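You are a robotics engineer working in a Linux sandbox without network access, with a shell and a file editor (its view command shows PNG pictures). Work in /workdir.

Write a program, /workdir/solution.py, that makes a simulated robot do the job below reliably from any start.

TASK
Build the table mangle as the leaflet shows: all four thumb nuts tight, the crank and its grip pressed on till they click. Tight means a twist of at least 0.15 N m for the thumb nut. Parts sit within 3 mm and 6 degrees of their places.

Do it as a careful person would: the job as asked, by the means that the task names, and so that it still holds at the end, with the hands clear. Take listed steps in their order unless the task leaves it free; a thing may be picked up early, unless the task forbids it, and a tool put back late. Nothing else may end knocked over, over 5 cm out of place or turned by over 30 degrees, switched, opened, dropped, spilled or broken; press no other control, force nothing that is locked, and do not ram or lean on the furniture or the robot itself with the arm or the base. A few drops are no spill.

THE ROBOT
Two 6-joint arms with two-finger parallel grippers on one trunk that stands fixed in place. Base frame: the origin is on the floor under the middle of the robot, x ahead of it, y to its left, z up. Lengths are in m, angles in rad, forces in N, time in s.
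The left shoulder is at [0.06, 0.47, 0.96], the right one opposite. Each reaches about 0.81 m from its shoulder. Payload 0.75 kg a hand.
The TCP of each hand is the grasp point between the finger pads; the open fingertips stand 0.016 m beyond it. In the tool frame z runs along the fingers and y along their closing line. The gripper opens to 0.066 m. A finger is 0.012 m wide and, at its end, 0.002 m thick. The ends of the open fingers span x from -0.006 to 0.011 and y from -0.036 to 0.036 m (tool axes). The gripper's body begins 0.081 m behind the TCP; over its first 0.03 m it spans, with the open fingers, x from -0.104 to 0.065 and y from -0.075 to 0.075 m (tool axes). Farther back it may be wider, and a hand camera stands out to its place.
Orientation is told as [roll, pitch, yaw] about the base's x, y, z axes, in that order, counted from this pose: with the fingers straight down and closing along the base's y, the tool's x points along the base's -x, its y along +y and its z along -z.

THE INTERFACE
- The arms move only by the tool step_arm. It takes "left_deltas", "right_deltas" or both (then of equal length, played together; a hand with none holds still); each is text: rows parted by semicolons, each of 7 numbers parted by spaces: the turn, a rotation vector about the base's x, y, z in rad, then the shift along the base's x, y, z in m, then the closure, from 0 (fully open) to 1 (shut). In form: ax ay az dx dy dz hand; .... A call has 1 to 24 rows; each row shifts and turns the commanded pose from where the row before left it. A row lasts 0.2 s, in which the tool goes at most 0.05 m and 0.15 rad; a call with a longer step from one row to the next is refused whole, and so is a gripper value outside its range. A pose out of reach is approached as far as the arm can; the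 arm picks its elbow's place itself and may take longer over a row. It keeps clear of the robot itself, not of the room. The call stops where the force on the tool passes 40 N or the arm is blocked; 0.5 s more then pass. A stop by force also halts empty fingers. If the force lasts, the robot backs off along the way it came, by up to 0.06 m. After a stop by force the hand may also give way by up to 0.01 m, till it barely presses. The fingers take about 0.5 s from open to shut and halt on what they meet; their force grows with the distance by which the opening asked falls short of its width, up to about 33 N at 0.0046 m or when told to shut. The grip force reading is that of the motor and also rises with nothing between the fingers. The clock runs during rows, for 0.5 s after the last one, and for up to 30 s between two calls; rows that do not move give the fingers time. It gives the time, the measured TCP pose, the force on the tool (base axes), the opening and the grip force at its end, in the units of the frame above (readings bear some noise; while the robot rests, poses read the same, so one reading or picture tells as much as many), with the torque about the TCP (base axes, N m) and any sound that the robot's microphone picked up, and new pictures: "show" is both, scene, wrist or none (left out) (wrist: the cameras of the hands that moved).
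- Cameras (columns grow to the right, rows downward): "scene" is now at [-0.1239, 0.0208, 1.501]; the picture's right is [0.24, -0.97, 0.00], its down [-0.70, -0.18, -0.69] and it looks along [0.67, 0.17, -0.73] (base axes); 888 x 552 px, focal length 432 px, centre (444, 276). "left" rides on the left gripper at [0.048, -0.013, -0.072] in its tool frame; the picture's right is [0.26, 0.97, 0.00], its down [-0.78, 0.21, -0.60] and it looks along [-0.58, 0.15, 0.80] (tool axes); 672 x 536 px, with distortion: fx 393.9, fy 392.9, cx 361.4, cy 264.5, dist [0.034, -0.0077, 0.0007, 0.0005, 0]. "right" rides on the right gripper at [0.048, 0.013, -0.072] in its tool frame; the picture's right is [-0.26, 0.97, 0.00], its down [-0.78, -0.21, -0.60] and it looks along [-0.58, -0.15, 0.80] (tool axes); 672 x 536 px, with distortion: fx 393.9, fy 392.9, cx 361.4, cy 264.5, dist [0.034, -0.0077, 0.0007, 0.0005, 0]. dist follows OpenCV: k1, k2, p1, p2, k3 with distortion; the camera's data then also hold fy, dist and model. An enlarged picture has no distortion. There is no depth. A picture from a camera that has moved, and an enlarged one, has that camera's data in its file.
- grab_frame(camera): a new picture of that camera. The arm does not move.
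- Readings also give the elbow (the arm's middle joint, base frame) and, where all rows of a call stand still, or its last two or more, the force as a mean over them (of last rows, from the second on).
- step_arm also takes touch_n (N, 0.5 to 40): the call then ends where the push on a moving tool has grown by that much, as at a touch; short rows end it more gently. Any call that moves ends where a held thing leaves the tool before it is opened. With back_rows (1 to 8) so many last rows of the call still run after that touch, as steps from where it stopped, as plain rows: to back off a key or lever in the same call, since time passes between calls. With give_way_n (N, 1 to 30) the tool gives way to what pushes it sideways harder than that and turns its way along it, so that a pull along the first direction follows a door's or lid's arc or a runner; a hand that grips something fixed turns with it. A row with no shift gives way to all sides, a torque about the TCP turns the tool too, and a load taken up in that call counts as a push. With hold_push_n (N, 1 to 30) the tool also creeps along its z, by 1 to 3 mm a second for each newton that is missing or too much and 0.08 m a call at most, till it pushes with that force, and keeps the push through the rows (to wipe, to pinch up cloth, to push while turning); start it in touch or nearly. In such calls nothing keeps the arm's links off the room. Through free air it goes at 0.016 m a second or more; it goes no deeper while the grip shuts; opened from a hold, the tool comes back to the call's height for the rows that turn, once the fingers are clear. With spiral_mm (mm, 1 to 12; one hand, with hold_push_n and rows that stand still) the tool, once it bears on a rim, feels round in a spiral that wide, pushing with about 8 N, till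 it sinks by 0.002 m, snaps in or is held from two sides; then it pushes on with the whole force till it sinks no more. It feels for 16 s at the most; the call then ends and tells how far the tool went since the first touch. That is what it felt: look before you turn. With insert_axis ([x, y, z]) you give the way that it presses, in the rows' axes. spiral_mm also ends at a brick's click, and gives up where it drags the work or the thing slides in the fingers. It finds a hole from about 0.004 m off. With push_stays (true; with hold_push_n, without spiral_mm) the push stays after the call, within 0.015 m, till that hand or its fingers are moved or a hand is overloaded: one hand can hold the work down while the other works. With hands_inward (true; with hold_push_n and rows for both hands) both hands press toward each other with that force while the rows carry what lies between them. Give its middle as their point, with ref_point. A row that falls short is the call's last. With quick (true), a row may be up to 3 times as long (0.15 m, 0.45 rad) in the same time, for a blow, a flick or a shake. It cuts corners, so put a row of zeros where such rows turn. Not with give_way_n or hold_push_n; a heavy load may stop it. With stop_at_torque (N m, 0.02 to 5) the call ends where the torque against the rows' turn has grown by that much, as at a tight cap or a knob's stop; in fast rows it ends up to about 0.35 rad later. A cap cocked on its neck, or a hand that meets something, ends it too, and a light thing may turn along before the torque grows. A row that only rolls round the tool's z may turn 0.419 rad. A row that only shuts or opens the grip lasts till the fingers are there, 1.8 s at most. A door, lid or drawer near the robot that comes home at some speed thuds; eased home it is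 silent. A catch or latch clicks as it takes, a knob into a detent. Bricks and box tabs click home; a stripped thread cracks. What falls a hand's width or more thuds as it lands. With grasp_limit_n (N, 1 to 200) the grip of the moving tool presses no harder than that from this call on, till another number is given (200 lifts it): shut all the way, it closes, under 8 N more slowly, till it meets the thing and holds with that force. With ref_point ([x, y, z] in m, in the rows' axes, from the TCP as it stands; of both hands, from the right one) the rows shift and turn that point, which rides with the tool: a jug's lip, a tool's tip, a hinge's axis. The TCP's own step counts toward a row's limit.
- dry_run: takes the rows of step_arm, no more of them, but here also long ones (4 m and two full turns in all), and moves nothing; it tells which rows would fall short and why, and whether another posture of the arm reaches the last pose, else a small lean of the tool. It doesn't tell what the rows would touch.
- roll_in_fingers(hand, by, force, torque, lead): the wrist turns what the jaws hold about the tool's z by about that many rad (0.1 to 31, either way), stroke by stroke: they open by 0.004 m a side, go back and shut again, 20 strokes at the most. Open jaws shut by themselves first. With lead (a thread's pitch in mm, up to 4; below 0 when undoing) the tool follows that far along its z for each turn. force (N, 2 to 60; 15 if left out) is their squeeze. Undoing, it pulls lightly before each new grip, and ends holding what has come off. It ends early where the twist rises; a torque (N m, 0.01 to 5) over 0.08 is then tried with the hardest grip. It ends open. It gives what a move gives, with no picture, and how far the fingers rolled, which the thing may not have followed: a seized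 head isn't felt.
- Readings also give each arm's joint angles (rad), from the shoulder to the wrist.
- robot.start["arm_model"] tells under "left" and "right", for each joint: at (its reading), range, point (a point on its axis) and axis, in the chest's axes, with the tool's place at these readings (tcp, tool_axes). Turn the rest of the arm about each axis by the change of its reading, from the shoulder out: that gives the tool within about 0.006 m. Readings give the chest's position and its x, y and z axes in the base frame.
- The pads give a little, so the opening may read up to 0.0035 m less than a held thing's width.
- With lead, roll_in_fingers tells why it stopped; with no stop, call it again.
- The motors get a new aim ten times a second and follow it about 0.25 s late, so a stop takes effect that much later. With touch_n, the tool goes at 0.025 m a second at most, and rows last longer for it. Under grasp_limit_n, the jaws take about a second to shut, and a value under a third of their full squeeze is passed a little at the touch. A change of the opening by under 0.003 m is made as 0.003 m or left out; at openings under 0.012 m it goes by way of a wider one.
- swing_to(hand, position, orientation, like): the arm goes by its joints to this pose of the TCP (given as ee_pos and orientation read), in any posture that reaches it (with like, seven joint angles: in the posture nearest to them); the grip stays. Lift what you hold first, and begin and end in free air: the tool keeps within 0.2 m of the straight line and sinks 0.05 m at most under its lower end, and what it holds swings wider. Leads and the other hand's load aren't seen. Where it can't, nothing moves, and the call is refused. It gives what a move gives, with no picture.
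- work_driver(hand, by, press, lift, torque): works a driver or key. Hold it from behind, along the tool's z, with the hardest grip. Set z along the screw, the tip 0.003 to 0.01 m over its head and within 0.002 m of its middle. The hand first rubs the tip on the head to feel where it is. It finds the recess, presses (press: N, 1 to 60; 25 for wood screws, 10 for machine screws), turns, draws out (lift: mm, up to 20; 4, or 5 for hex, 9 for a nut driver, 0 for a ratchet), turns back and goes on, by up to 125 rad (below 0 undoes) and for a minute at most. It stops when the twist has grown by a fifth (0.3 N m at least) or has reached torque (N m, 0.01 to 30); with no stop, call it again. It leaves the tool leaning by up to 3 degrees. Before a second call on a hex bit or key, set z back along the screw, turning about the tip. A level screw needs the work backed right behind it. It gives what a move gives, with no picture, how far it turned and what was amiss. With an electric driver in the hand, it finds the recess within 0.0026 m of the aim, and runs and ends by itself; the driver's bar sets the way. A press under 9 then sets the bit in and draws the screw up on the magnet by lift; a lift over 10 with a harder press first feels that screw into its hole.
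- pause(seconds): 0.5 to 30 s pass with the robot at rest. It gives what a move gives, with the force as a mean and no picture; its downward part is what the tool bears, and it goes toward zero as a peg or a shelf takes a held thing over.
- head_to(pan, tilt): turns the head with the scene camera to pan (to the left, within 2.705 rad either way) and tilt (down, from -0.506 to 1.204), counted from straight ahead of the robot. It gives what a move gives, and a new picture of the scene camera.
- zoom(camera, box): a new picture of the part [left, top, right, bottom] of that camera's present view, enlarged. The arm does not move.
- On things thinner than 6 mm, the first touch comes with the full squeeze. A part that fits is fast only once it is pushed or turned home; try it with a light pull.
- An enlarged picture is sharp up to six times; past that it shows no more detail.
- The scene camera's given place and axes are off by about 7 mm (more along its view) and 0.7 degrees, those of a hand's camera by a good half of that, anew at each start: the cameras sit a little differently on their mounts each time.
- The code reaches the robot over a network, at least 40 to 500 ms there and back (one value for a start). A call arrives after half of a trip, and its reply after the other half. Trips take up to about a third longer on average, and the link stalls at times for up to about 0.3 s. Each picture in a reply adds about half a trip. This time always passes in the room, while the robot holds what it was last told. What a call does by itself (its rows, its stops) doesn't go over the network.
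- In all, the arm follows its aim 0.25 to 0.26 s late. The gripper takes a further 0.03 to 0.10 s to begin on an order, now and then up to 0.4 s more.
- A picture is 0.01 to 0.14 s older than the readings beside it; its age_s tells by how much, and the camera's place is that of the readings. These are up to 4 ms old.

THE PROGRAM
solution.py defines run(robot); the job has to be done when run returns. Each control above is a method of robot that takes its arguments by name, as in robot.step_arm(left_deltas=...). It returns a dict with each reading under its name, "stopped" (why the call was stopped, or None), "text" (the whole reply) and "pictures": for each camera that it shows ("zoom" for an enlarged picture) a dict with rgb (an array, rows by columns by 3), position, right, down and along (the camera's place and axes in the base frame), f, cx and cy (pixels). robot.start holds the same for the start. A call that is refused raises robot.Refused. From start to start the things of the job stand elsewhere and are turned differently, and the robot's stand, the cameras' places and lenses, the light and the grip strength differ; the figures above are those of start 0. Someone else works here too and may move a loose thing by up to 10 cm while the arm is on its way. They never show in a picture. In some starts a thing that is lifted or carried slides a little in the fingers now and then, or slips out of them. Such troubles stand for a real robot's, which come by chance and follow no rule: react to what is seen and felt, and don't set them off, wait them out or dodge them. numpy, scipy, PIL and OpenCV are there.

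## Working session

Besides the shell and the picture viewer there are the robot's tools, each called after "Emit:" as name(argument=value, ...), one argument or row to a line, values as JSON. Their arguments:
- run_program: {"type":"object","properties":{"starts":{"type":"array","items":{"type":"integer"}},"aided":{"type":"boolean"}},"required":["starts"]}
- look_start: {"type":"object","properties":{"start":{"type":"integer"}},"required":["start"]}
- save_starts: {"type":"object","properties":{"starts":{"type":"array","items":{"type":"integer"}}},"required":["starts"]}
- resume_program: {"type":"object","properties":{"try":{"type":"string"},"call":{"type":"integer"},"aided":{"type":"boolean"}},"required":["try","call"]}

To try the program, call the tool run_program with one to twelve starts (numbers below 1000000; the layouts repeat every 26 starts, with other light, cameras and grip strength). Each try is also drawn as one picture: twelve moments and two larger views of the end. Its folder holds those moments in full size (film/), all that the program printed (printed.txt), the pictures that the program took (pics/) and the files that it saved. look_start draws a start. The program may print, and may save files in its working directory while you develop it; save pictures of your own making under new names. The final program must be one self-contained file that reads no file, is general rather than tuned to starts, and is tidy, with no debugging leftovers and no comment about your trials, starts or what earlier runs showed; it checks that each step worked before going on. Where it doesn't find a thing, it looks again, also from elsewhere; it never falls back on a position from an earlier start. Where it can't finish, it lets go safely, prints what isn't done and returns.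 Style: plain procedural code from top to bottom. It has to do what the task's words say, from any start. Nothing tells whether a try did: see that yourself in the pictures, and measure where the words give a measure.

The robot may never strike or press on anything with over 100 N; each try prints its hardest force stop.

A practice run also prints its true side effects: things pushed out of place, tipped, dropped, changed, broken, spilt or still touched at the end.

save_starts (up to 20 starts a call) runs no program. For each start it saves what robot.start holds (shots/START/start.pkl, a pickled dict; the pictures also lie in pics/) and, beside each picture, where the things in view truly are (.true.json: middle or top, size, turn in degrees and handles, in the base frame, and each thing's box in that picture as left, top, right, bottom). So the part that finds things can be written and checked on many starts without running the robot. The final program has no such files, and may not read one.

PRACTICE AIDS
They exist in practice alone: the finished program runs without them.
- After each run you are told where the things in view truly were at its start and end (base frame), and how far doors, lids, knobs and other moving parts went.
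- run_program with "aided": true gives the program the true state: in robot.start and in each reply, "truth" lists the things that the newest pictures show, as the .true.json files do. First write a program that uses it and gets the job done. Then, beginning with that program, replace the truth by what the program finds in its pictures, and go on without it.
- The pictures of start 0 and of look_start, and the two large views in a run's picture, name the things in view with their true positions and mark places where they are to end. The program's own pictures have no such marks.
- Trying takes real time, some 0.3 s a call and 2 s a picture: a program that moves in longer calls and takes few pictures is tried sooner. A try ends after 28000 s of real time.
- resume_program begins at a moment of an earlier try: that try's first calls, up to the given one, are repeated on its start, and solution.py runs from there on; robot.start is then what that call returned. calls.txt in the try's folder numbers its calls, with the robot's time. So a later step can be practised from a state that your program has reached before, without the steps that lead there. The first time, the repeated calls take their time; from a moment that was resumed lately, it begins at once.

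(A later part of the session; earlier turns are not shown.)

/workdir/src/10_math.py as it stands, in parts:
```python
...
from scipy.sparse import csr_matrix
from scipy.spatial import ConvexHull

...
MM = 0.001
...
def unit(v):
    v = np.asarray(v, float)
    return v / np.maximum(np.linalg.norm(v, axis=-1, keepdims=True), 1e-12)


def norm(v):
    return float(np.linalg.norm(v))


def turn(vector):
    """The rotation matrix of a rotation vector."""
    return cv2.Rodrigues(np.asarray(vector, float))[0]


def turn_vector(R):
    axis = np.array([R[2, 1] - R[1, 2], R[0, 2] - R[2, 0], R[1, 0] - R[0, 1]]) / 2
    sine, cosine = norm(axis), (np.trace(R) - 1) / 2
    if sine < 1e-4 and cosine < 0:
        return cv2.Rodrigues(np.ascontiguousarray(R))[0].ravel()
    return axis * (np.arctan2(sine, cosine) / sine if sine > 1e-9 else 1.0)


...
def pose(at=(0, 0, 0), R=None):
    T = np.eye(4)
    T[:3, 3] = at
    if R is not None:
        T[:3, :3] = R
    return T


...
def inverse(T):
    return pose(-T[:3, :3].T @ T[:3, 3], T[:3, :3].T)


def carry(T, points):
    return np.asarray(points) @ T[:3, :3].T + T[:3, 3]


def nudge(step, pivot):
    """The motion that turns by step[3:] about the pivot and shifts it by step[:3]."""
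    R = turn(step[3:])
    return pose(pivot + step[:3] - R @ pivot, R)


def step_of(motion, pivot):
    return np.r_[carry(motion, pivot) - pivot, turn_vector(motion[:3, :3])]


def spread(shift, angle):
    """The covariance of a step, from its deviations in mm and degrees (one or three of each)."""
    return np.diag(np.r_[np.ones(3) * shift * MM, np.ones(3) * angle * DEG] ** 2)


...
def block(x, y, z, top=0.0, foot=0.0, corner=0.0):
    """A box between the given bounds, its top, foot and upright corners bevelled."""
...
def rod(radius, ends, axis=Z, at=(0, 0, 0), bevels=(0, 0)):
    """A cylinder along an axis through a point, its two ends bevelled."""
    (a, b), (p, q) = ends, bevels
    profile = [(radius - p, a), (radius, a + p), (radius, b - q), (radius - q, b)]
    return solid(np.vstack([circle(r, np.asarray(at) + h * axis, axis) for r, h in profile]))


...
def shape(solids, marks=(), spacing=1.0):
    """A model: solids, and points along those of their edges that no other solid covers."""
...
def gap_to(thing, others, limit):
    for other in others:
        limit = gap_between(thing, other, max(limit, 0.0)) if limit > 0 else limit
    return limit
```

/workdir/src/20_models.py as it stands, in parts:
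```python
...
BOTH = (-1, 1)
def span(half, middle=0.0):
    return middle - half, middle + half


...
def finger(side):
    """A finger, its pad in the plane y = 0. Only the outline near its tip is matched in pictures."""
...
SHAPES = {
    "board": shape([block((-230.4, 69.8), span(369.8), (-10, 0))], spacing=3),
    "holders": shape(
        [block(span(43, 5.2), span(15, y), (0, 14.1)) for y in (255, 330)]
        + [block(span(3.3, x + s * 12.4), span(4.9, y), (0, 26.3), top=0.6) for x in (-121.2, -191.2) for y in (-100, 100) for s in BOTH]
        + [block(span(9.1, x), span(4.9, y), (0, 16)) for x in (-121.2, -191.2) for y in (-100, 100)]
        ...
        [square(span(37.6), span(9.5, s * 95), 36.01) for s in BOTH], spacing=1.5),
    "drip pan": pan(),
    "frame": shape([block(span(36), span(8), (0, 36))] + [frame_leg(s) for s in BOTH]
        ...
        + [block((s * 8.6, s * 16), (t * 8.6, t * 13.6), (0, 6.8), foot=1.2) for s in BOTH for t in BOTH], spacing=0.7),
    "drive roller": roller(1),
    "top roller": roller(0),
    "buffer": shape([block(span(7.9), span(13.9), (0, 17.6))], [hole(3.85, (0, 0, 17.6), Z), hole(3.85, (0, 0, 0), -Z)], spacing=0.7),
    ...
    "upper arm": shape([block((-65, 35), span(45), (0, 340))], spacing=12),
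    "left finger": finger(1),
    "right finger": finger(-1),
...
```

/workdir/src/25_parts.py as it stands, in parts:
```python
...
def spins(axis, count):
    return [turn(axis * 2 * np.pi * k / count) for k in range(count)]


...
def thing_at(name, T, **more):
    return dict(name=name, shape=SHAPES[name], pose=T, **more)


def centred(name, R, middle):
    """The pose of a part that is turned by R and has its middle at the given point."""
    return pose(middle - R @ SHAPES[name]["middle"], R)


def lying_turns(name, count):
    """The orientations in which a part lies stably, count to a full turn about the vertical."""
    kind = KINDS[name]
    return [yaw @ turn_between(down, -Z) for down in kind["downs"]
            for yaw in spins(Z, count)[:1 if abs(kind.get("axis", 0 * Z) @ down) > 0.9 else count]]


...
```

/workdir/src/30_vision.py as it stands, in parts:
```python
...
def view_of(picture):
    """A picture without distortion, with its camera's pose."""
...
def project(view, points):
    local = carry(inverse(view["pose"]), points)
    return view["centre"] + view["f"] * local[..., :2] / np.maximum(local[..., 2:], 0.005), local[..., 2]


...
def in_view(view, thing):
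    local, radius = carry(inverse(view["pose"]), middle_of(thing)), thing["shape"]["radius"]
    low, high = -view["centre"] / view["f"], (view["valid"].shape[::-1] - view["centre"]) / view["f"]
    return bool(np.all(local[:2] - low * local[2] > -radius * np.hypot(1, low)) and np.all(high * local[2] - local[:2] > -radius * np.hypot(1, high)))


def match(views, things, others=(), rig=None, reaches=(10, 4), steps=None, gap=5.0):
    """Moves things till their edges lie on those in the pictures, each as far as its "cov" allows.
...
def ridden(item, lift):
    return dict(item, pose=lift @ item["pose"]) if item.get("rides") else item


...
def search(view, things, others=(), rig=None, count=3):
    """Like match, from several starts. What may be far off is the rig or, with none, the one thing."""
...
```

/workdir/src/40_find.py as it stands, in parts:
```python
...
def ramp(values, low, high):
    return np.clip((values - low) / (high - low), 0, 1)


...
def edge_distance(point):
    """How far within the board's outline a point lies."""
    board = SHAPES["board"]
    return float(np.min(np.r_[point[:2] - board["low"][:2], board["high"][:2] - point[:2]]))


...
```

View /workdir/pics/m2.png

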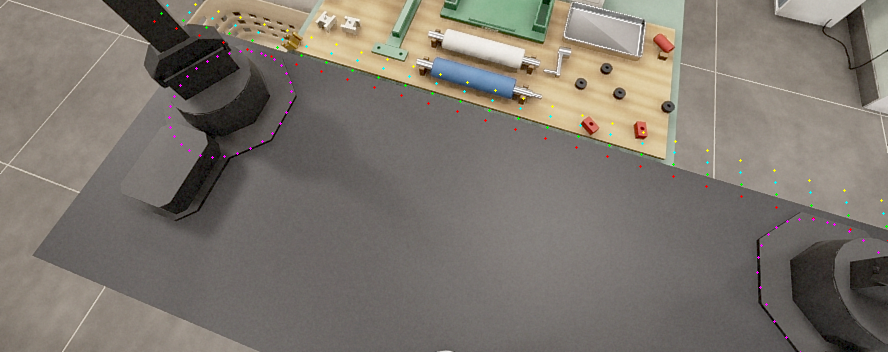

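```bash
cd /workdir; python - <<'E'
s=open('src/20_models.py').read()
s=s.replace('''    "left finger": finger(1),''','''    "platform": shape([block((-300, 183), span(700), (-170, -124))] + [rod(72, (-124, 25), at=(60, s * 470, 0)) for s in BOTH], spacing=8),
    "left finger": finger(1),''')
open('src/20_models.py','w').write(s)
E
cat > src/50_arm.py <<'E'


# ---------------------------------------------------------------- the arms
# All poses are in the bench's frame: the base frame, shifted to the middle of the mangle's base.

UPPER_ARM, ARM_BEND, FOREARM, HAND = 0.30585, 0.19595, 0.3, 0.2
JOINT_RANGE = np.array([[-3.0, 3.0], [-1.78, 1.2], [0.25, 3.05], [-2.9, 2.9], [0.12, 2.15], [-2.9, 2.9]])
JOINT_FRICTION = np.array([2.5, 17, 6, 4, 6.5, 2.5]) * 1e-3
JOINT_NOISE = np.array([1.0, 2.2, 2.2, 1.2, 1.5, 1.2]) * 1e-3
FINGERS_DOWN = np.diag([-1.0, 1.0, -1.0])
OPENING = 0.066
TIP = np.array([3.4, 0, 16]) * MM

# The readings are off by a part that is fixed in the bench's frame, a part that is fixed in the
# tool's frame, and a part that wanders as the arm moves. Pictures keep an estimate of all three.
WANDER = spread(3, 0.7)
FIRST_ERROR = block_diag(spread(11, 2), spread(2.5, 2.7), WANDER)


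def new_hand(side, start):
    chest = np.array(start["chest position"])
    hand = {"side": side, "sign": -1 if side == "left" else 1, "shoulder": chest + start["arm_model"][side]["point"][1],
            "error": np.zeros(18), "cov": FIRST_ERROR.copy(), "friction": JOINT_FRICTION.copy(), "way": np.zeros(6),
            "closure": 1 - min(start[side + "_grip_width"] / OPENING, 1), "held": None, "width": start[side + "_grip_width"]}
    hand["q"] = np.array(start[side + "_joint angles"])[[0, 1, 3, 4, 5, 6]]
    hand["aim"], hand["read"] = hand["q"].copy(), told_pose(start, side)
    hand["mount"] = inverse(hand["read"]) @ view_of(start["pictures"][side])["told"]
    return hand


def told_pose(reply, side):
    roll, pitch, yaw = reply[side + "_orientation"]
    return pose(reply[side + "_ee_pos"], turn(yaw * Z) @ turn(pitch * Y) @ turn(roll * X) @ FINGERS_DOWN)


def links(hand, q):
    """The poses of the upper arm, the forearm and the tool, and how each joint moves the tool."""
    s = hand["sign"]
    waist = turn(s * q[0] * Z)
    upper, bent = waist @ turn((q[1] + ARM_BEND) * Y), waist @ turn((q[1] + q[2]) * Y)
    elbow = hand["shoulder"] + upper[:, 2] * UPPER_ARM
    wrist, rolled = elbow + bent[:, 2] * FOREARM, bent @ turn(s * q[3] * Z)
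    R = rolled @ turn(q[4] * Y) @ turn(s * q[5] * Z)
    tcp = wrist + R[:, 2] * HAND
    axes = np.array([s * Z, waist[:, 1], waist[:, 1], s * bent[:, 2], rolled[:, 1], s * R[:, 2]])
    levers = tcp - np.array([hand["shoulder"], hand["shoulder"], elbow, wrist, wrist, wrist])
    return pose(hand["shoulder"], upper), pose(wrist, rolled), pose(tcp, R), np.vstack([np.cross(axes, levers).T, axes.T])


def truly(hand, read):
    """Where the tool truly is when it reads so."""
    fixed, own, wander = hand["error"].reshape(3, 6)
    R = read[:3, :3]
    return pose(read[:3, 3] + fixed[:3] + wander[:3] + R @ own[:3], turn(fixed[3:] + wander[3:]) @ R @ turn(own[3:]))


def tool(hand):
    return truly(hand, hand["read"])


def joints_for(hand, T):
    """The joint angles that truly put the tool at the poses T, and how much of the reach is left."""
    fixed, own, wander = hand["error"].reshape(3, 6)
    R = turn(-fixed[3:] - wander[3:]) @ T[..., :3, :3] @ turn(-own[3:])
    wrist = T[..., :3, 3] - fixed[:3] - wander[:3] - R @ (own[:3] + HAND * Z) - hand["shoulder"]
    distance, heading = np.linalg.norm(wrist, axis=-1), np.arctan2(wrist[..., 1], wrist[..., 0])
    bend = np.arccos(np.clip((distance ** 2 - UPPER_ARM ** 2 - FOREARM ** 2) / (2 * UPPER_ARM * FOREARM), -1, 1))
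    lean = np.arccos(wrist[..., 2] / distance) - np.arctan2(FOREARM * np.sin(bend), UPPER_ARM + FOREARM * np.cos(bend))
    ch, sh, cp, sp = np.cos(heading), np.sin(heading), np.cos(lean + bend), np.sin(lean + bend)
    M = np.stack([np.stack(row, axis=-1) for row in ((cp * ch, cp * sh, -sp), (-sh, ch, 0 * ch), (sp * ch, sp * sh, cp))], axis=-2) @ R
    s = hand["sign"]
    q = np.stack([s * heading, lean - ARM_BEND, bend + ARM_BEND, s * np.arctan2(M[..., 1, 2], M[..., 0, 2]),
                  np.arccos(np.clip(M[..., 2, 2], -1, 1)), s * np.arctan2(M[..., 2, 1], -M[..., 2, 0])], axis=-1)
    return q, UPPER_ARM + FOREARM - distance


def reachable(hand, T):
    """The joint angles for one pose, or None."""
    q, left = joints_for(hand, T)
    return q if left > MM and np.all((q > JOINT_RANGE[:, 0]) & (q < JOINT_RANGE[:, 1])) else None


def error_map(hand):
    R = hand["read"][:3, :3]
    return np.hstack([np.eye(6), block_diag(R, R), np.eye(6)])


def rig_of(hand):
    return {"pivot": tool(hand)[:3, 3], "cov": error_map(hand) @ hand["cov"] @ error_map(hand).T}


def learn_error(hand, step, cov):
    """Takes in that a picture found the tool this step from where it was thought to be."""
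    before, H = rig_of(hand)["cov"], error_map(hand)
    gain = hand["cov"] @ H.T @ np.linalg.inv(before)
    wanted = nudge(step, tool(hand)[:3, 3]) @ tool(hand)
    for _ in range(2):
        hand["error"] += gain @ step_of(wanted @ inverse(tool(hand)), tool(hand)[:3, 3])
    hand["cov"] -= gain @ (before - cov) @ gain.T
    hand["cov"][12:, 12:] += spread(0.25, 0.08)
    carry_along(hand)


def carry_along(hand):
    thing = hand["held"]
    if thing:
        T = tool(hand) @ hand["grasp"]
        R = block_diag(*[T[:3, :3] @ thing["pose"][:3, :3].T] * 2)
        thing.update(pose=T, cov=R @ thing["cov"] @ R.T)


def take_readings(cell, reply):
    for side, hand in cell["hands"].items():
        if side + "_ee_pos" in reply:
            read = pose(-cell["origin"]) @ told_pose(reply, side)
            q = np.array(reply[side + "_joint angles"])[[0, 1, 3, 4, 5, 6]]
            kept = np.exp(-norm((q - hand["q"]) * [1, 1, 1, 0.5, 0.5, 0.3]) / 1.2)
            fade = np.r_[np.ones(12), np.full(6, kept)]
            hand["error"] *= fade
            hand["cov"] = hand["cov"] * np.outer(fade, fade)
            hand["cov"][12:, 12:] += (1 - kept ** 2) * WANDER
            hand.update(q=q, read=read, width=reply[side + "_grip_width"])
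            carry_along(hand)
    return reply


def bodies(hand, q=None, width=None, T=None):
    """The arm's parts as things, the fingers first."""
    q, width = hand["q"] if q is None else q, hand["width"] if width is None else width
    upper, forearm, read, _ = links(hand, q)
    T = truly(hand, read) if T is None else T
    fix = T @ inverse(read)
    return [thing_at("left finger", T @ pose(Y * width / 2), rides=True), thing_at("right finger", T @ pose(-Y * width / 2), rides=True),
            thing_at("palm", T, rides=True), thing_at("wrist", T, rides=True),
            thing_at("forearm", fix @ forearm, rides=True), thing_at("upper arm", upper)]


def send(cell, hand, aims, closures=None, **options):
    """Plays one row for each aim (joint angles), or several rows where the step is too long for one."""
    rows, last = [], hand["aim"]
    for aim, closure in zip(aims, closures or [hand["closure"]] * len(aims)):
        A, B = links(hand, last)[2], links(hand, aim)[2]
        count = 1 + int(max(norm(B[:3, 3] - A[:3, 3]) / 0.042, np.abs(aim - last).sum() / 0.4, norm(turn_vector(B[:3, :3] @ A[:3, :3].T)) / 0.135))
        for k in range(1, count + 1):
            B = links(hand, last + (aim - last) * k / count)[2]
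            rows.append(" ".join("%.7f" % v for v in (*turn_vector(B[:3, :3] @ A[:3, :3].T), *(B[:3, 3] - A[:3, 3]), closure)))
            A = B
        last, hand["closure"] = aim, closure
    hand["aim"] = last.copy()
    return play(cell, hand, rows, **options)


def play(cell, hand, rows, **options):
    calls = -(-len(rows) // 24)
    for k in range(calls):
        part = rows[k * len(rows) // calls:(k + 1) * len(rows) // calls]
        reply = take_readings(cell, cell["robot"].step_arm(**{hand["side"] + "_deltas": "; ".join(part)}, **options))
        if reply["stopped"]:
            hand["aim"] = hand["q"].copy()
            break
    return reply


def friction_of(hand, q):
    """How far each joint trails its aim. The shoulder's friction grows with the load on it."""
    upper, forearm, _, _ = links(hand, q)
    return hand["friction"] * np.r_[1, 0.45 + 0.55 * norm((forearm - upper)[:2, 3]) / 0.5, 1, 1, 1, 1]


def follow(cell, hand, path, contact=False, **options):
    """Takes the joints along a path, one row for each of its points, leading each by its friction."""
    start, aims, way = hand["q"], [], np.zeros(6)
    for before, q in zip([start] + list(path), path):
        way = np.where(np.abs(q - before) > 2e-5, np.sign(q - before), way)
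        aims.append(q + way * friction_of(hand, q))
    reply = send(cell, hand, aims + [aims[-1]] * 2 + [path[-1]], **options)
    if not reply["stopped"] and not contact:
        short = (path[-1] - hand["q"]) * way
        stuck = (np.abs(hand["q"] - start) < 1e-3) & (short > 1e-3)
        if np.abs(path[-1] - start).max() < 0.25:
            reversed_ = way * hand["way"] < 0
            hand["friction"] = np.clip(hand["friction"] + 0.12 * reversed_ * np.clip(short, -0.008, 0.008), 0.3 * JOINT_FRICTION, 2.5 * JOINT_FRICTION)
        hand["aim"] = np.where(way != 0, hand["q"] - way * stuck * 0.15 * hand["friction"], hand["aim"])
        hand["way"] = np.where(way != 0, way, hand["way"])
    return reply


def relax(cell, hand):
    """Takes back what the aim lies beyond the tool."""
    return send(cell, hand, [hand["q"].copy()])


def glide(cell, hand, goal, pace=8 * MM, **options):
    """Moves the tool along a straight line, as far as it reaches."""
    T, path = tool(hand), []
    step = step_of(goal @ inverse(T), T[:3, 3])
    count = 1 + int(max(norm(step[:3]), norm(step[3:]) * 0.1) / pace)
    offset = hand["q"] - joints_for(hand, T)[0]
    for k in range(1, count + 1):
        q = reachable(hand, nudge(step * k / count, T[:3, 3]) @ T)
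        if q is None:
            break
        path.append(q + offset)
    return follow(cell, hand, path, **options) if path else None


def misfit(hand, goal, point, lever, loose):
    """The weights and the weighted step from the tool to a goal. Along loose a miss matters less."""
    T = tool(hand)
    arm = carry(T, point) - T[:3, 3]
    weights = block_diag(np.eye(3) - 0.7 * np.outer(loose, loose), np.diag(np.ones(3) * lever))
    weights[:3, 3:] = weights[:3, :3] @ np.cross(np.eye(3), arm).T
    return weights, weights @ step_of(goal @ inverse(T), T[:3, 3])


def correct(cell, hand, goal, point=TIP, lever=0.03, loose=Z):
    """One small move toward a goal, by just those joints whose moving gains more than it scatters."""
    weights, miss = misfit(hand, goal, point, lever, loose)
    J, best = weights @ links(hand, hand["q"])[3], (miss @ miss, None)
    for chosen in range(1, 64):
        moving = np.array([chosen >> k & 1 for k in range(6)], bool)
        change = np.zeros(6)
        change[moving] = np.linalg.solve(J[:, moving].T @ J[:, moving] + 2e-4 * np.eye(moving.sum()), J[:, moving].T @ miss)
        cost = np.sum((miss - J @ change) ** 2) + np.sum((J * JOINT_NOISE)[:, moving] ** 2) * 0.6 + 2e-4 * change @ change
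        if cost < best[0]:
            best = (cost, change)
    if best[1] is not None:
        hand["aim"] = np.where(best[1] != 0, hand["aim"], hand["q"])
        follow(cell, hand, [hand["q"] + best[1]])
    return best[1] is not None


def settle(cell, hand, goal, tolerance, point=TIP, lever=0.03, loose=Z):
    """Corrects till the readings put the tool within the tolerance of a goal."""
    for _ in range(5):
        if norm(misfit(hand, goal, point, lever, loose)[1]) < tolerance or not correct(cell, hand, goal, point, lever, loose):
            break
    return norm(misfit(hand, goal, point, lever, loose)[1])


def set_fingers(cell, hand, width, **options):
    hand["closure"] = float(np.clip(1 - width / OPENING, 0, 1))
    return play(cell, hand, ["0 0 0 0 0 0 %.4f" % hand["closure"]] * 2, **options)
E
cat > src/55_look.py <<'E'


# ---------------------------------------------------------------- looking

def screens_of(cell, but=None):
    """What can stand in the way of a camera or a hand, apart from the parts and their holders."""
    arms = [dict(body, rides=False) for hand in cell["hands"].values() if hand is not but for body in bodies(hand)]
    return [thing_at("table", np.eye(4)), thing_at("leaflet", np.eye(4)), thing_at("platform", pose(cell["chest"] - cell["origin"]))] + arms


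def fixed(things):
    return [{key: value for key, value in thing.items() if key != "cov"} for thing in things]


def without(things, *these):
    return [thing for thing in things if not any(thing is this for this in these)]


def widened(item, factor):
    return dict(item, cov=item["cov"] * factor ** 2)


def hand_view(cell, hand):
    reply = take_readings(cell, cell["robot"].grab_frame(camera=hand["side"]))
    return dict(view_of(reply["pictures"][hand["side"]]), pose=tool(hand) @ hand["mount"], rides=True)


def scene_view(cell, points, margin=12):
    """An enlarged picture from the head of the space around the points."""
    pixels = project(cell["scene"], points)[0]
    middle, half = (pixels.max(0) + pixels.min(0)) / 2, (pixels.max(0) - pixels.min(0)) / 2 + margin
    size = np.array(cell["scene"]["size"])
    half = size * np.clip((half / size).max(), 1 / 12, 0.5)
    middle = np.clip(middle, half, size - half)
    reply = take_readings(cell, cell["robot"].zoom(camera="scene", box=[int(round(v)) for v in (*(middle - half), *(middle + half))]))
    view = view_of(reply["pictures"]["zoom"])
    return dict(view, pose=cell["scene"]["fix"] @ view["told"])


def calibrate_mount(cell, hand):
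    """Finds from the fingers' outlines how the camera truly sits on the hand."""
    view = dict(hand_view(cell, hand), pose=hand["mount"])
    fingers = [dict(body, rides=False) for body in bodies(hand, T=np.eye(4))[:2]]
    fit = search(view, fingers, rig={"pivot": hand["mount"][:3, 3], "cov": spread(4.5, 0.4)}, count=6)
    if fit["score"] > 0.45:
        hand["mount"] = fit["views"][0]["pose"]
    return fit["score"] > 0.45


def refound(view, thing, others, enough):
    """The fit of one thing, searched for more widely where it isn't found near its place."""
    fit = search(view, [thing], others)
    for factor in (2.5, 5):
        if fit["score"] < enough and fit["counts"][0] > 10:
            wide = search(view, [widened(thing, factor)], others, count=5)
            fit = dict(wide, factor=factor) if wide["score"] > fit["score"] + 0.06 else fit
    return fit


def look(cell, hand, focus=(), second_view=False):
    """Takes a picture and learns from it where the hand, what it holds and the things near it are.

    The things in focus are searched for one by one. Each thing's "score" and "count" then tell how
    well and how much of it the picture showed. Gives the view, or None if the bench wasn't recognised.
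    """
    view, held, rig = hand_view(cell, hand), hand["held"], rig_of(hand)
    screens = screens_of(cell, hand) + [dict(body, margin=0.6 * MM) for body in bodies(hand, T=tool(hand))[:2]]
    things = [thing for thing in cell["things"] if thing is held or any(thing is t for t in focus) or in_view(view, thing)]
    priors, steps = list(things), np.zeros((len(things) + 1, 6))
    for k, thing in enumerate(things):
        if thing is held:
            fit = refound(view, thing, screens + without(things, thing), 0.42)
            priors[k], steps[k + 1] = widened(thing, fit.get("factor", 1)), fit["steps"][1]
            screens = screens + [fixed(fit["things"])[0]]
    marks = fixed(without(things, held))
    fit = search(view, marks, screens, rig)
    for factor in (2, 4):
        if fit["score"] < 0.36:
            wide = search(view, marks, screens, widened(rig, factor), count=6)
            if wide["score"] > fit["score"] + 0.06:
                fit = wide
                hand["cov"] *= factor ** 2 / (rig_of(hand)["cov"][0, 0] / rig["cov"][0, 0])
    if fit["score"] < 0.2:
        return None
    steps[0], aligned = fit["steps"][0], fit["views"][0]
    for k, thing in enumerate(things):
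        if any(thing is t for t in focus):
            others = [ridden(t, fit["lift"]) for t in screens] + without(things, held, thing)
            steps[k + 1] = search(dict(aligned, rides=False), [thing], others)["steps"][1]
    views = [view] + ([scene_view(cell, carry(held["pose"], held["shape"]["corners"]))] if second_view else [])
    fit = match(views, priors, screens[:len(screens) - bool(held)] + bodies(hand, T=tool(hand))[2:] * second_view, rig_of(hand), (7, 4), steps)
    learn_error(hand, fit["steps"][0], fit["covs"][0])
    for k, thing in enumerate(things):
        thing.update(score=fit["scores"][k], count=fit["counts"][k])
        if "cov" in thing and thing["count"] >= 15 and thing["score"] > 0.28:
            thing.update(pose=fit["things"][k]["pose"], cov=fit["covs"][k + 1] + spread(0.15, 0.2 * min(1, 0.03 / thing["shape"]["radius"])))
            if thing is held:
                hand["grasp"] = inverse(tool(hand)) @ thing["pose"]
    return dict(fit["views"][0], rides=False)
E
cat > src/60_plan.py <<'E'


# ---------------------------------------------------------------- planning

HOVER = 45 * MM
NEVER = 1e4
RELAY_COST = 6.0
GRASPS = {}


def grasps_of(name):
    """All grasps of a kind of part: the tool's poses in the part's frame, their widths and costs."""
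    if name not in GRASPS:
        rows = []
        for centre, line, width, depth, cost in KINDS[name]["pinches"]:
            for y in (line, -line):
                x = unit(np.cross(y, Z if abs(y[2]) < 0.9 else Y))
                for spin in spins(Y, 36):
                    R = np.column_stack([x, y, np.cross(x, y)]) @ spin
                    if name not in ("drive roller", "top roller") or R[2, 2] < -0.7:
                        rows.append((pose(np.array(centre) * MM + R @ (depth * MM * Z - TIP), R), width * MM, cost))
        GRASPS[name] = [np.array(column) for column in zip(*rows)]
    return GRASPS[name]


def posture_cost(hand, T, floor):
    """How awkward the poses T are for an arm; NEVER where it can't reach or dips under the floor."""
    q, left = joints_for(hand, T)
    margin = np.minimum(q - JOINT_RANGE[:, 0], JOINT_RANGE[:, 1] - q)
    corners = np.vstack([SHAPES["palm"]["corners"][:, :3], SHAPES["wrist"]["corners"]])
    lowest = T[..., 2, 3] + (T[..., 2, :3] @ corners.T).min(-1)
    tight = (ramp(margin, np.array([0, 0, 0, 0.8, 0.45, 0.5]) + 1e-6, 0) ** 2).sum(-1)
    cost = 2 * tight + 4 * ramp(left, 0.045, 0.008) ** 2 + 0.6 * np.arccos(np.clip(-T[..., 2, 2], -1, 1)) ** 2
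    return np.where((left > 0.008) & (margin.min(-1) > 0.04) & (lowest > floor + 3 * MM), cost, NEVER)


def room_at(hand, T, width, obstacles, limit=5 * MM):
    """How much room the hand has at a pose. Its body, being less surely placed, counts as nearer."""
    q = reachable(hand, T)
    if q is None:
        return -1.0
    for k, body in enumerate(bodies(hand, q, width, T)[:5]):
        scale = 1 if k < 2 else 2.5
        limit = gap_to(body, obstacles, limit * scale) / scale
        if limit <= 0:
            break
    return limit


def backed(T, distance):
    return T @ pose(-distance * Z)


def room_cost(room):
    return NEVER if room < 1.0 * MM else 2.5 * ramp(room, 3.2 * MM, 1.0 * MM) ** 2


def opening_for(hand, T, width, obstacles):
    """How wide to open at a grasp, and the room that leaves on the way in or out."""
    best = (-1.0, width)
    for extra in (14 * MM, 10 * MM, 6.5 * MM):
        room = 5 * MM
        for distance in (0, 10 * MM, 22 * MM, HOVER):
            room = room_at(hand, backed(T, distance), min(width + extra, OPENING), obstacles, room) if room > best[0] else room
        best = max(best, (room, min(width + extra, OPENING)))
        if room > 3.2 * MM:
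            break
    return best[1], best[0]


def stop_cost(hand, part, grasp, width, way, travel, obstacles):
    """What it costs to take or leave a part at its pose, moving it along way for so long a travel."""
    T = part["pose"] @ grasp
    if room_at(hand, T, width + 2.4 * MM, [part], MM) < 0.3 * MM:
        return NEVER
    room = opening_for(hand, T, width, obstacles + [part])[1]
    for distance in np.linspace(0, travel, 2 + int(travel / (25 * MM)))[1:]:
        room = room_at(hand, pose(way * distance) @ T, width, obstacles, room) if room >= MM else room
    return room_cost(room)


def free_spots(cell, part, obstacles):
    """A few places on the board with room for a part, where the arms reach well."""
    radius, spots = part["shape"]["radius"], []
    points = np.vstack([carry(t["pose"], t["shape"]["wire"]) for t in obstacles if t["name"] in KINDS or t["name"] in ("holders", "base")])
    grid = np.array([(x, y, 0) for x in np.arange(-0.225, 0.07, 0.01) for y in np.arange(-0.365, 0.37, 0.01)])
    room = cKDTree(points[:, :2]).query(grid[:, :2])[0] - radius
    for thing in obstacles:
        if thing["name"] in ("base", "drip pan"):
            local = carry(inverse(thing["pose"]), grid)[:, :2]
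            room[np.all((local > thing["shape"]["low"][:2]) & (local < thing["shape"]["high"][:2]), axis=1)] = -1
    reaches = np.array([np.linalg.norm((grid - hand["shoulder"])[:, :2], axis=1) for hand in cell["hands"].values()])
    inside = np.array([edge_distance(point) for point in grid]) > radius + 6 * MM
    for reach, count in ((reaches.max(0), 3), (reaches[0], 1), (reaches[1], 1)):
        cost = np.where(inside & (room > 6 * MM), 10 * np.maximum(reach, 0.5) + 1.5 * ramp(room, 0.035, 0) ** 2, NEVER)
        for _ in range(count):
            for spot_ in spots:
                cost[np.linalg.norm(grid - spot_, axis=1) < 0.035] = NEVER
            if cost.min() < NEVER:
                spots.append(grid[cost.argmin()])
    return spots


def resting_poses(cell, part, obstacles):
    poses = []
    for place in free_spots(cell, part, obstacles):
        for R in lying_turns(part["name"], 12):
            T = centred(part["name"], R, place)
            poses.append(pose(-Z * carry(T, part["shape"]["corners"])[:, 2].min()) @ T)
    return poses


def cheapest_chain(cost, own, first, rests):
    """The cheapest series of (stop, arm, grasp) from the first stop, by way of rests, to a goal."""
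    goals = 1 + rests
    levels = [cost[goals:].min(0)]
    leaving = []
    for _ in range(2 if rests else 0):
        leaving.append((cost[1:goals] + own + levels[-1]).reshape(rests, -1))
        levels.append(np.minimum(levels[0], (cost[1:goals] + RELAY_COST + leaving[-1].min(1)[:, None, None]).min(0)))
    total = first + levels[-1]
    (arm, grasp), stop, chain = np.unravel_index(total.argmin(), total.shape), 0, []
    for level in range(len(levels) - 1, -1, -1):
        chain.append((stop, arm, grasp))
        if levels[level][arm, grasp] >= levels[0][arm, grasp]:
            return total.min(), chain + [(goals + cost[goals:, arm, grasp].argmin(), arm, grasp)]
        rest = (cost[1:goals, arm, grasp] + leaving[level - 1].min(1)).argmin()
        chain.append((1 + rest, arm, grasp))
        stop, (arm, grasp) = 1 + rest, np.unravel_index(leaving[level - 1][rest].argmin(), total.shape)


def plan(cell, part, goals):
    """How to get a part to one of the goals, putting it down on the way for a new grasp where needed.

    Gives the hand, the grasp and its width for the first stretch, and the goal or the resting pose at
    which that stretch ends. None if there is no way.
    """
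    hands, obstacles = list(cell["hands"].values()), without(cell["things"], part) + screens_of(cell)[:3]
    grasps, widths, own = grasps_of(part["name"])
    holder = next((k for k, hand in enumerate(hands) if hand["held"] is part), None)
    if holder is not None:
        grasps, widths, own = np.r_[grasps, [inverse(hands[holder]["grasp"])]], np.r_[widths, hands[holder]["pinch"]], np.r_[own, NEVER]
    known, best = {}, (NEVER, None)
    for with_rests in (False, True):
        rests = resting_poses(cell, part, obstacles) if with_rests else []
        stops = [{"pose": T, "way": Z, "travel": HOVER, "cost": 0.0} for T in [part["pose"]] + rests] + goals
        cost = np.array([[np.maximum(*(posture_cost(hand, pose(stop["way"] * distance) @ stop["pose"] @ grasps, -10 * MM if k == 0 else 0)
                                       for distance in (0, stop["travel"]))) + stop["cost"] for hand in hands] for k, stop in enumerate(stops)], np.float32)
        if holder is not None:
            cost[0] = NEVER
            cost[0, holder, -1] = -NEVER
        for grasp, arm in part.get("failed", []):
            cost[0, arm] += 2 * (np.abs(grasps - grasp).max((1, 2)) < 0.3) * (holder is None)
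        checked = np.zeros(cost.shape, bool)
        checked[0] = holder is not None
        for _ in range(4000):
            total, chain = cheapest_chain(cost + np.float32(0.15) * ~checked, own, cost[0] + own, len(rests))
            unchecked = [entry for entry in chain if not checked[entry]]
            if total > min(NEVER / 2, best[0]) or not unchecked:
                break
            for k, arm, g in unchecked:
                key = (k == 0, arm, round(widths[g], 4), np.round(stops[k]["pose"] @ grasps[g], 4).tobytes())
                if key not in known:
                    known[key] = stop_cost(hands[arm], dict(part, pose=stops[k]["pose"]), grasps[g], widths[g], stops[k]["way"], stops[k]["travel"], obstacles)
                cost[k, arm, g] += known[key]
                checked[k, arm, g] = True
        if total < min(NEVER / 2, best[0]) and not unchecked:
            k, arm, g = chain[1]
            best = (total, {"hand": hands[arm], "grasp": grasps[g], "width": widths[g], "stop": stops[k], "cost": total, "stretches": len(chain) // 2})
        if best[0] < RELAY_COST + 2:
            break
    return best[1]


def arm_room(cell, hand, q, obstacles, limit):
    parts = bodies(hand, q)
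    held = [dict(hand["held"], pose=parts[2]["pose"] @ hand["grasp"])] if hand["held"] else []
    for body in held + parts[:5]:
        limit = gap_to(body, obstacles, limit)
    return limit


def joint_line(hand, a, b):
    """Points on the straight line between two postures, one for each row."""
    poses = [links(hand, a + (b - a) * share)[2] for share in np.linspace(0, 1, 9)]
    count = 1 + int(8 * max(max(norm(Q[:3, 3] - P[:3, 3]) / 0.03, norm(turn_vector(Q[:3, :3] @ P[:3, :3].T)) / 0.115) for P, Q in zip(poses, poses[1:])))
    return [a + (b - a) * k / count for k in range(1, count + 1)]


def travel(cell, hand, goal):
    """Takes the arm through free air to a posture, raising it from the shoulder as far as is needed."""
    obstacles = without(cell["things"], hand["held"]) + screens_of(cell, hand)
    ends = [(links(hand, q)[2][:3, 3], arm_room(cell, hand, q, obstacles, 0.025)) for q in (hand["q"], goal)]
    tucks = [np.array([0, -a, b, 0, 0, 0]) for a, b in ((0, 0), (0.08, 0), (0.18, 0), (0.32, 0.05), (0.5, 0.2), (0.75, 0.4))]
    best = (-np.inf, None)
    for up, down in sorted(((a, b) for a in tucks for b in tucks), key=lambda pair: -1.3 * pair[0][1] - pair[1][1] + abs(pair[0][1] - pair[1][1])):
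        corners, path, spare = [hand["q"], hand["q"] + up, goal + down, goal], [], 0.0
        for a, b in zip(corners, corners[1:]):
            path += joint_line(hand, a, b) + [b] * (b is not goal) if norm(b - a) > 1e-9 else []
        for q in path[:-1]:
            point = links(hand, q)[2][:3, 3]
            needed = min([0.022] + [room - 3 * MM + 0.15 * norm(point - end) for end, room in ends])
            spare = min(spare, arm_room(cell, hand, q, obstacles, 0.025) - needed)
            if spare <= best[0]:
                break
        if spare > best[0]:
            best = (spare, path)
        if spare >= 0:
            break
    if hand["held"]:
        R = block_diag(*[tool(hand)[:3, :3]] * 2)
        hand["held"]["cov"] = hand["held"]["cov"] + R @ spread((0.7, 0.15, 0.7), (0.7, 1.5, 0.5)) @ R.T
    return not follow(cell, hand, best[1] or [goal])["stopped"]
E
sed -i 's/from scipy.spatial import ConvexHull/from scipy.spatial import ConvexHull, cKDTree/' src/10_math.py
```

```text
(no output)
```

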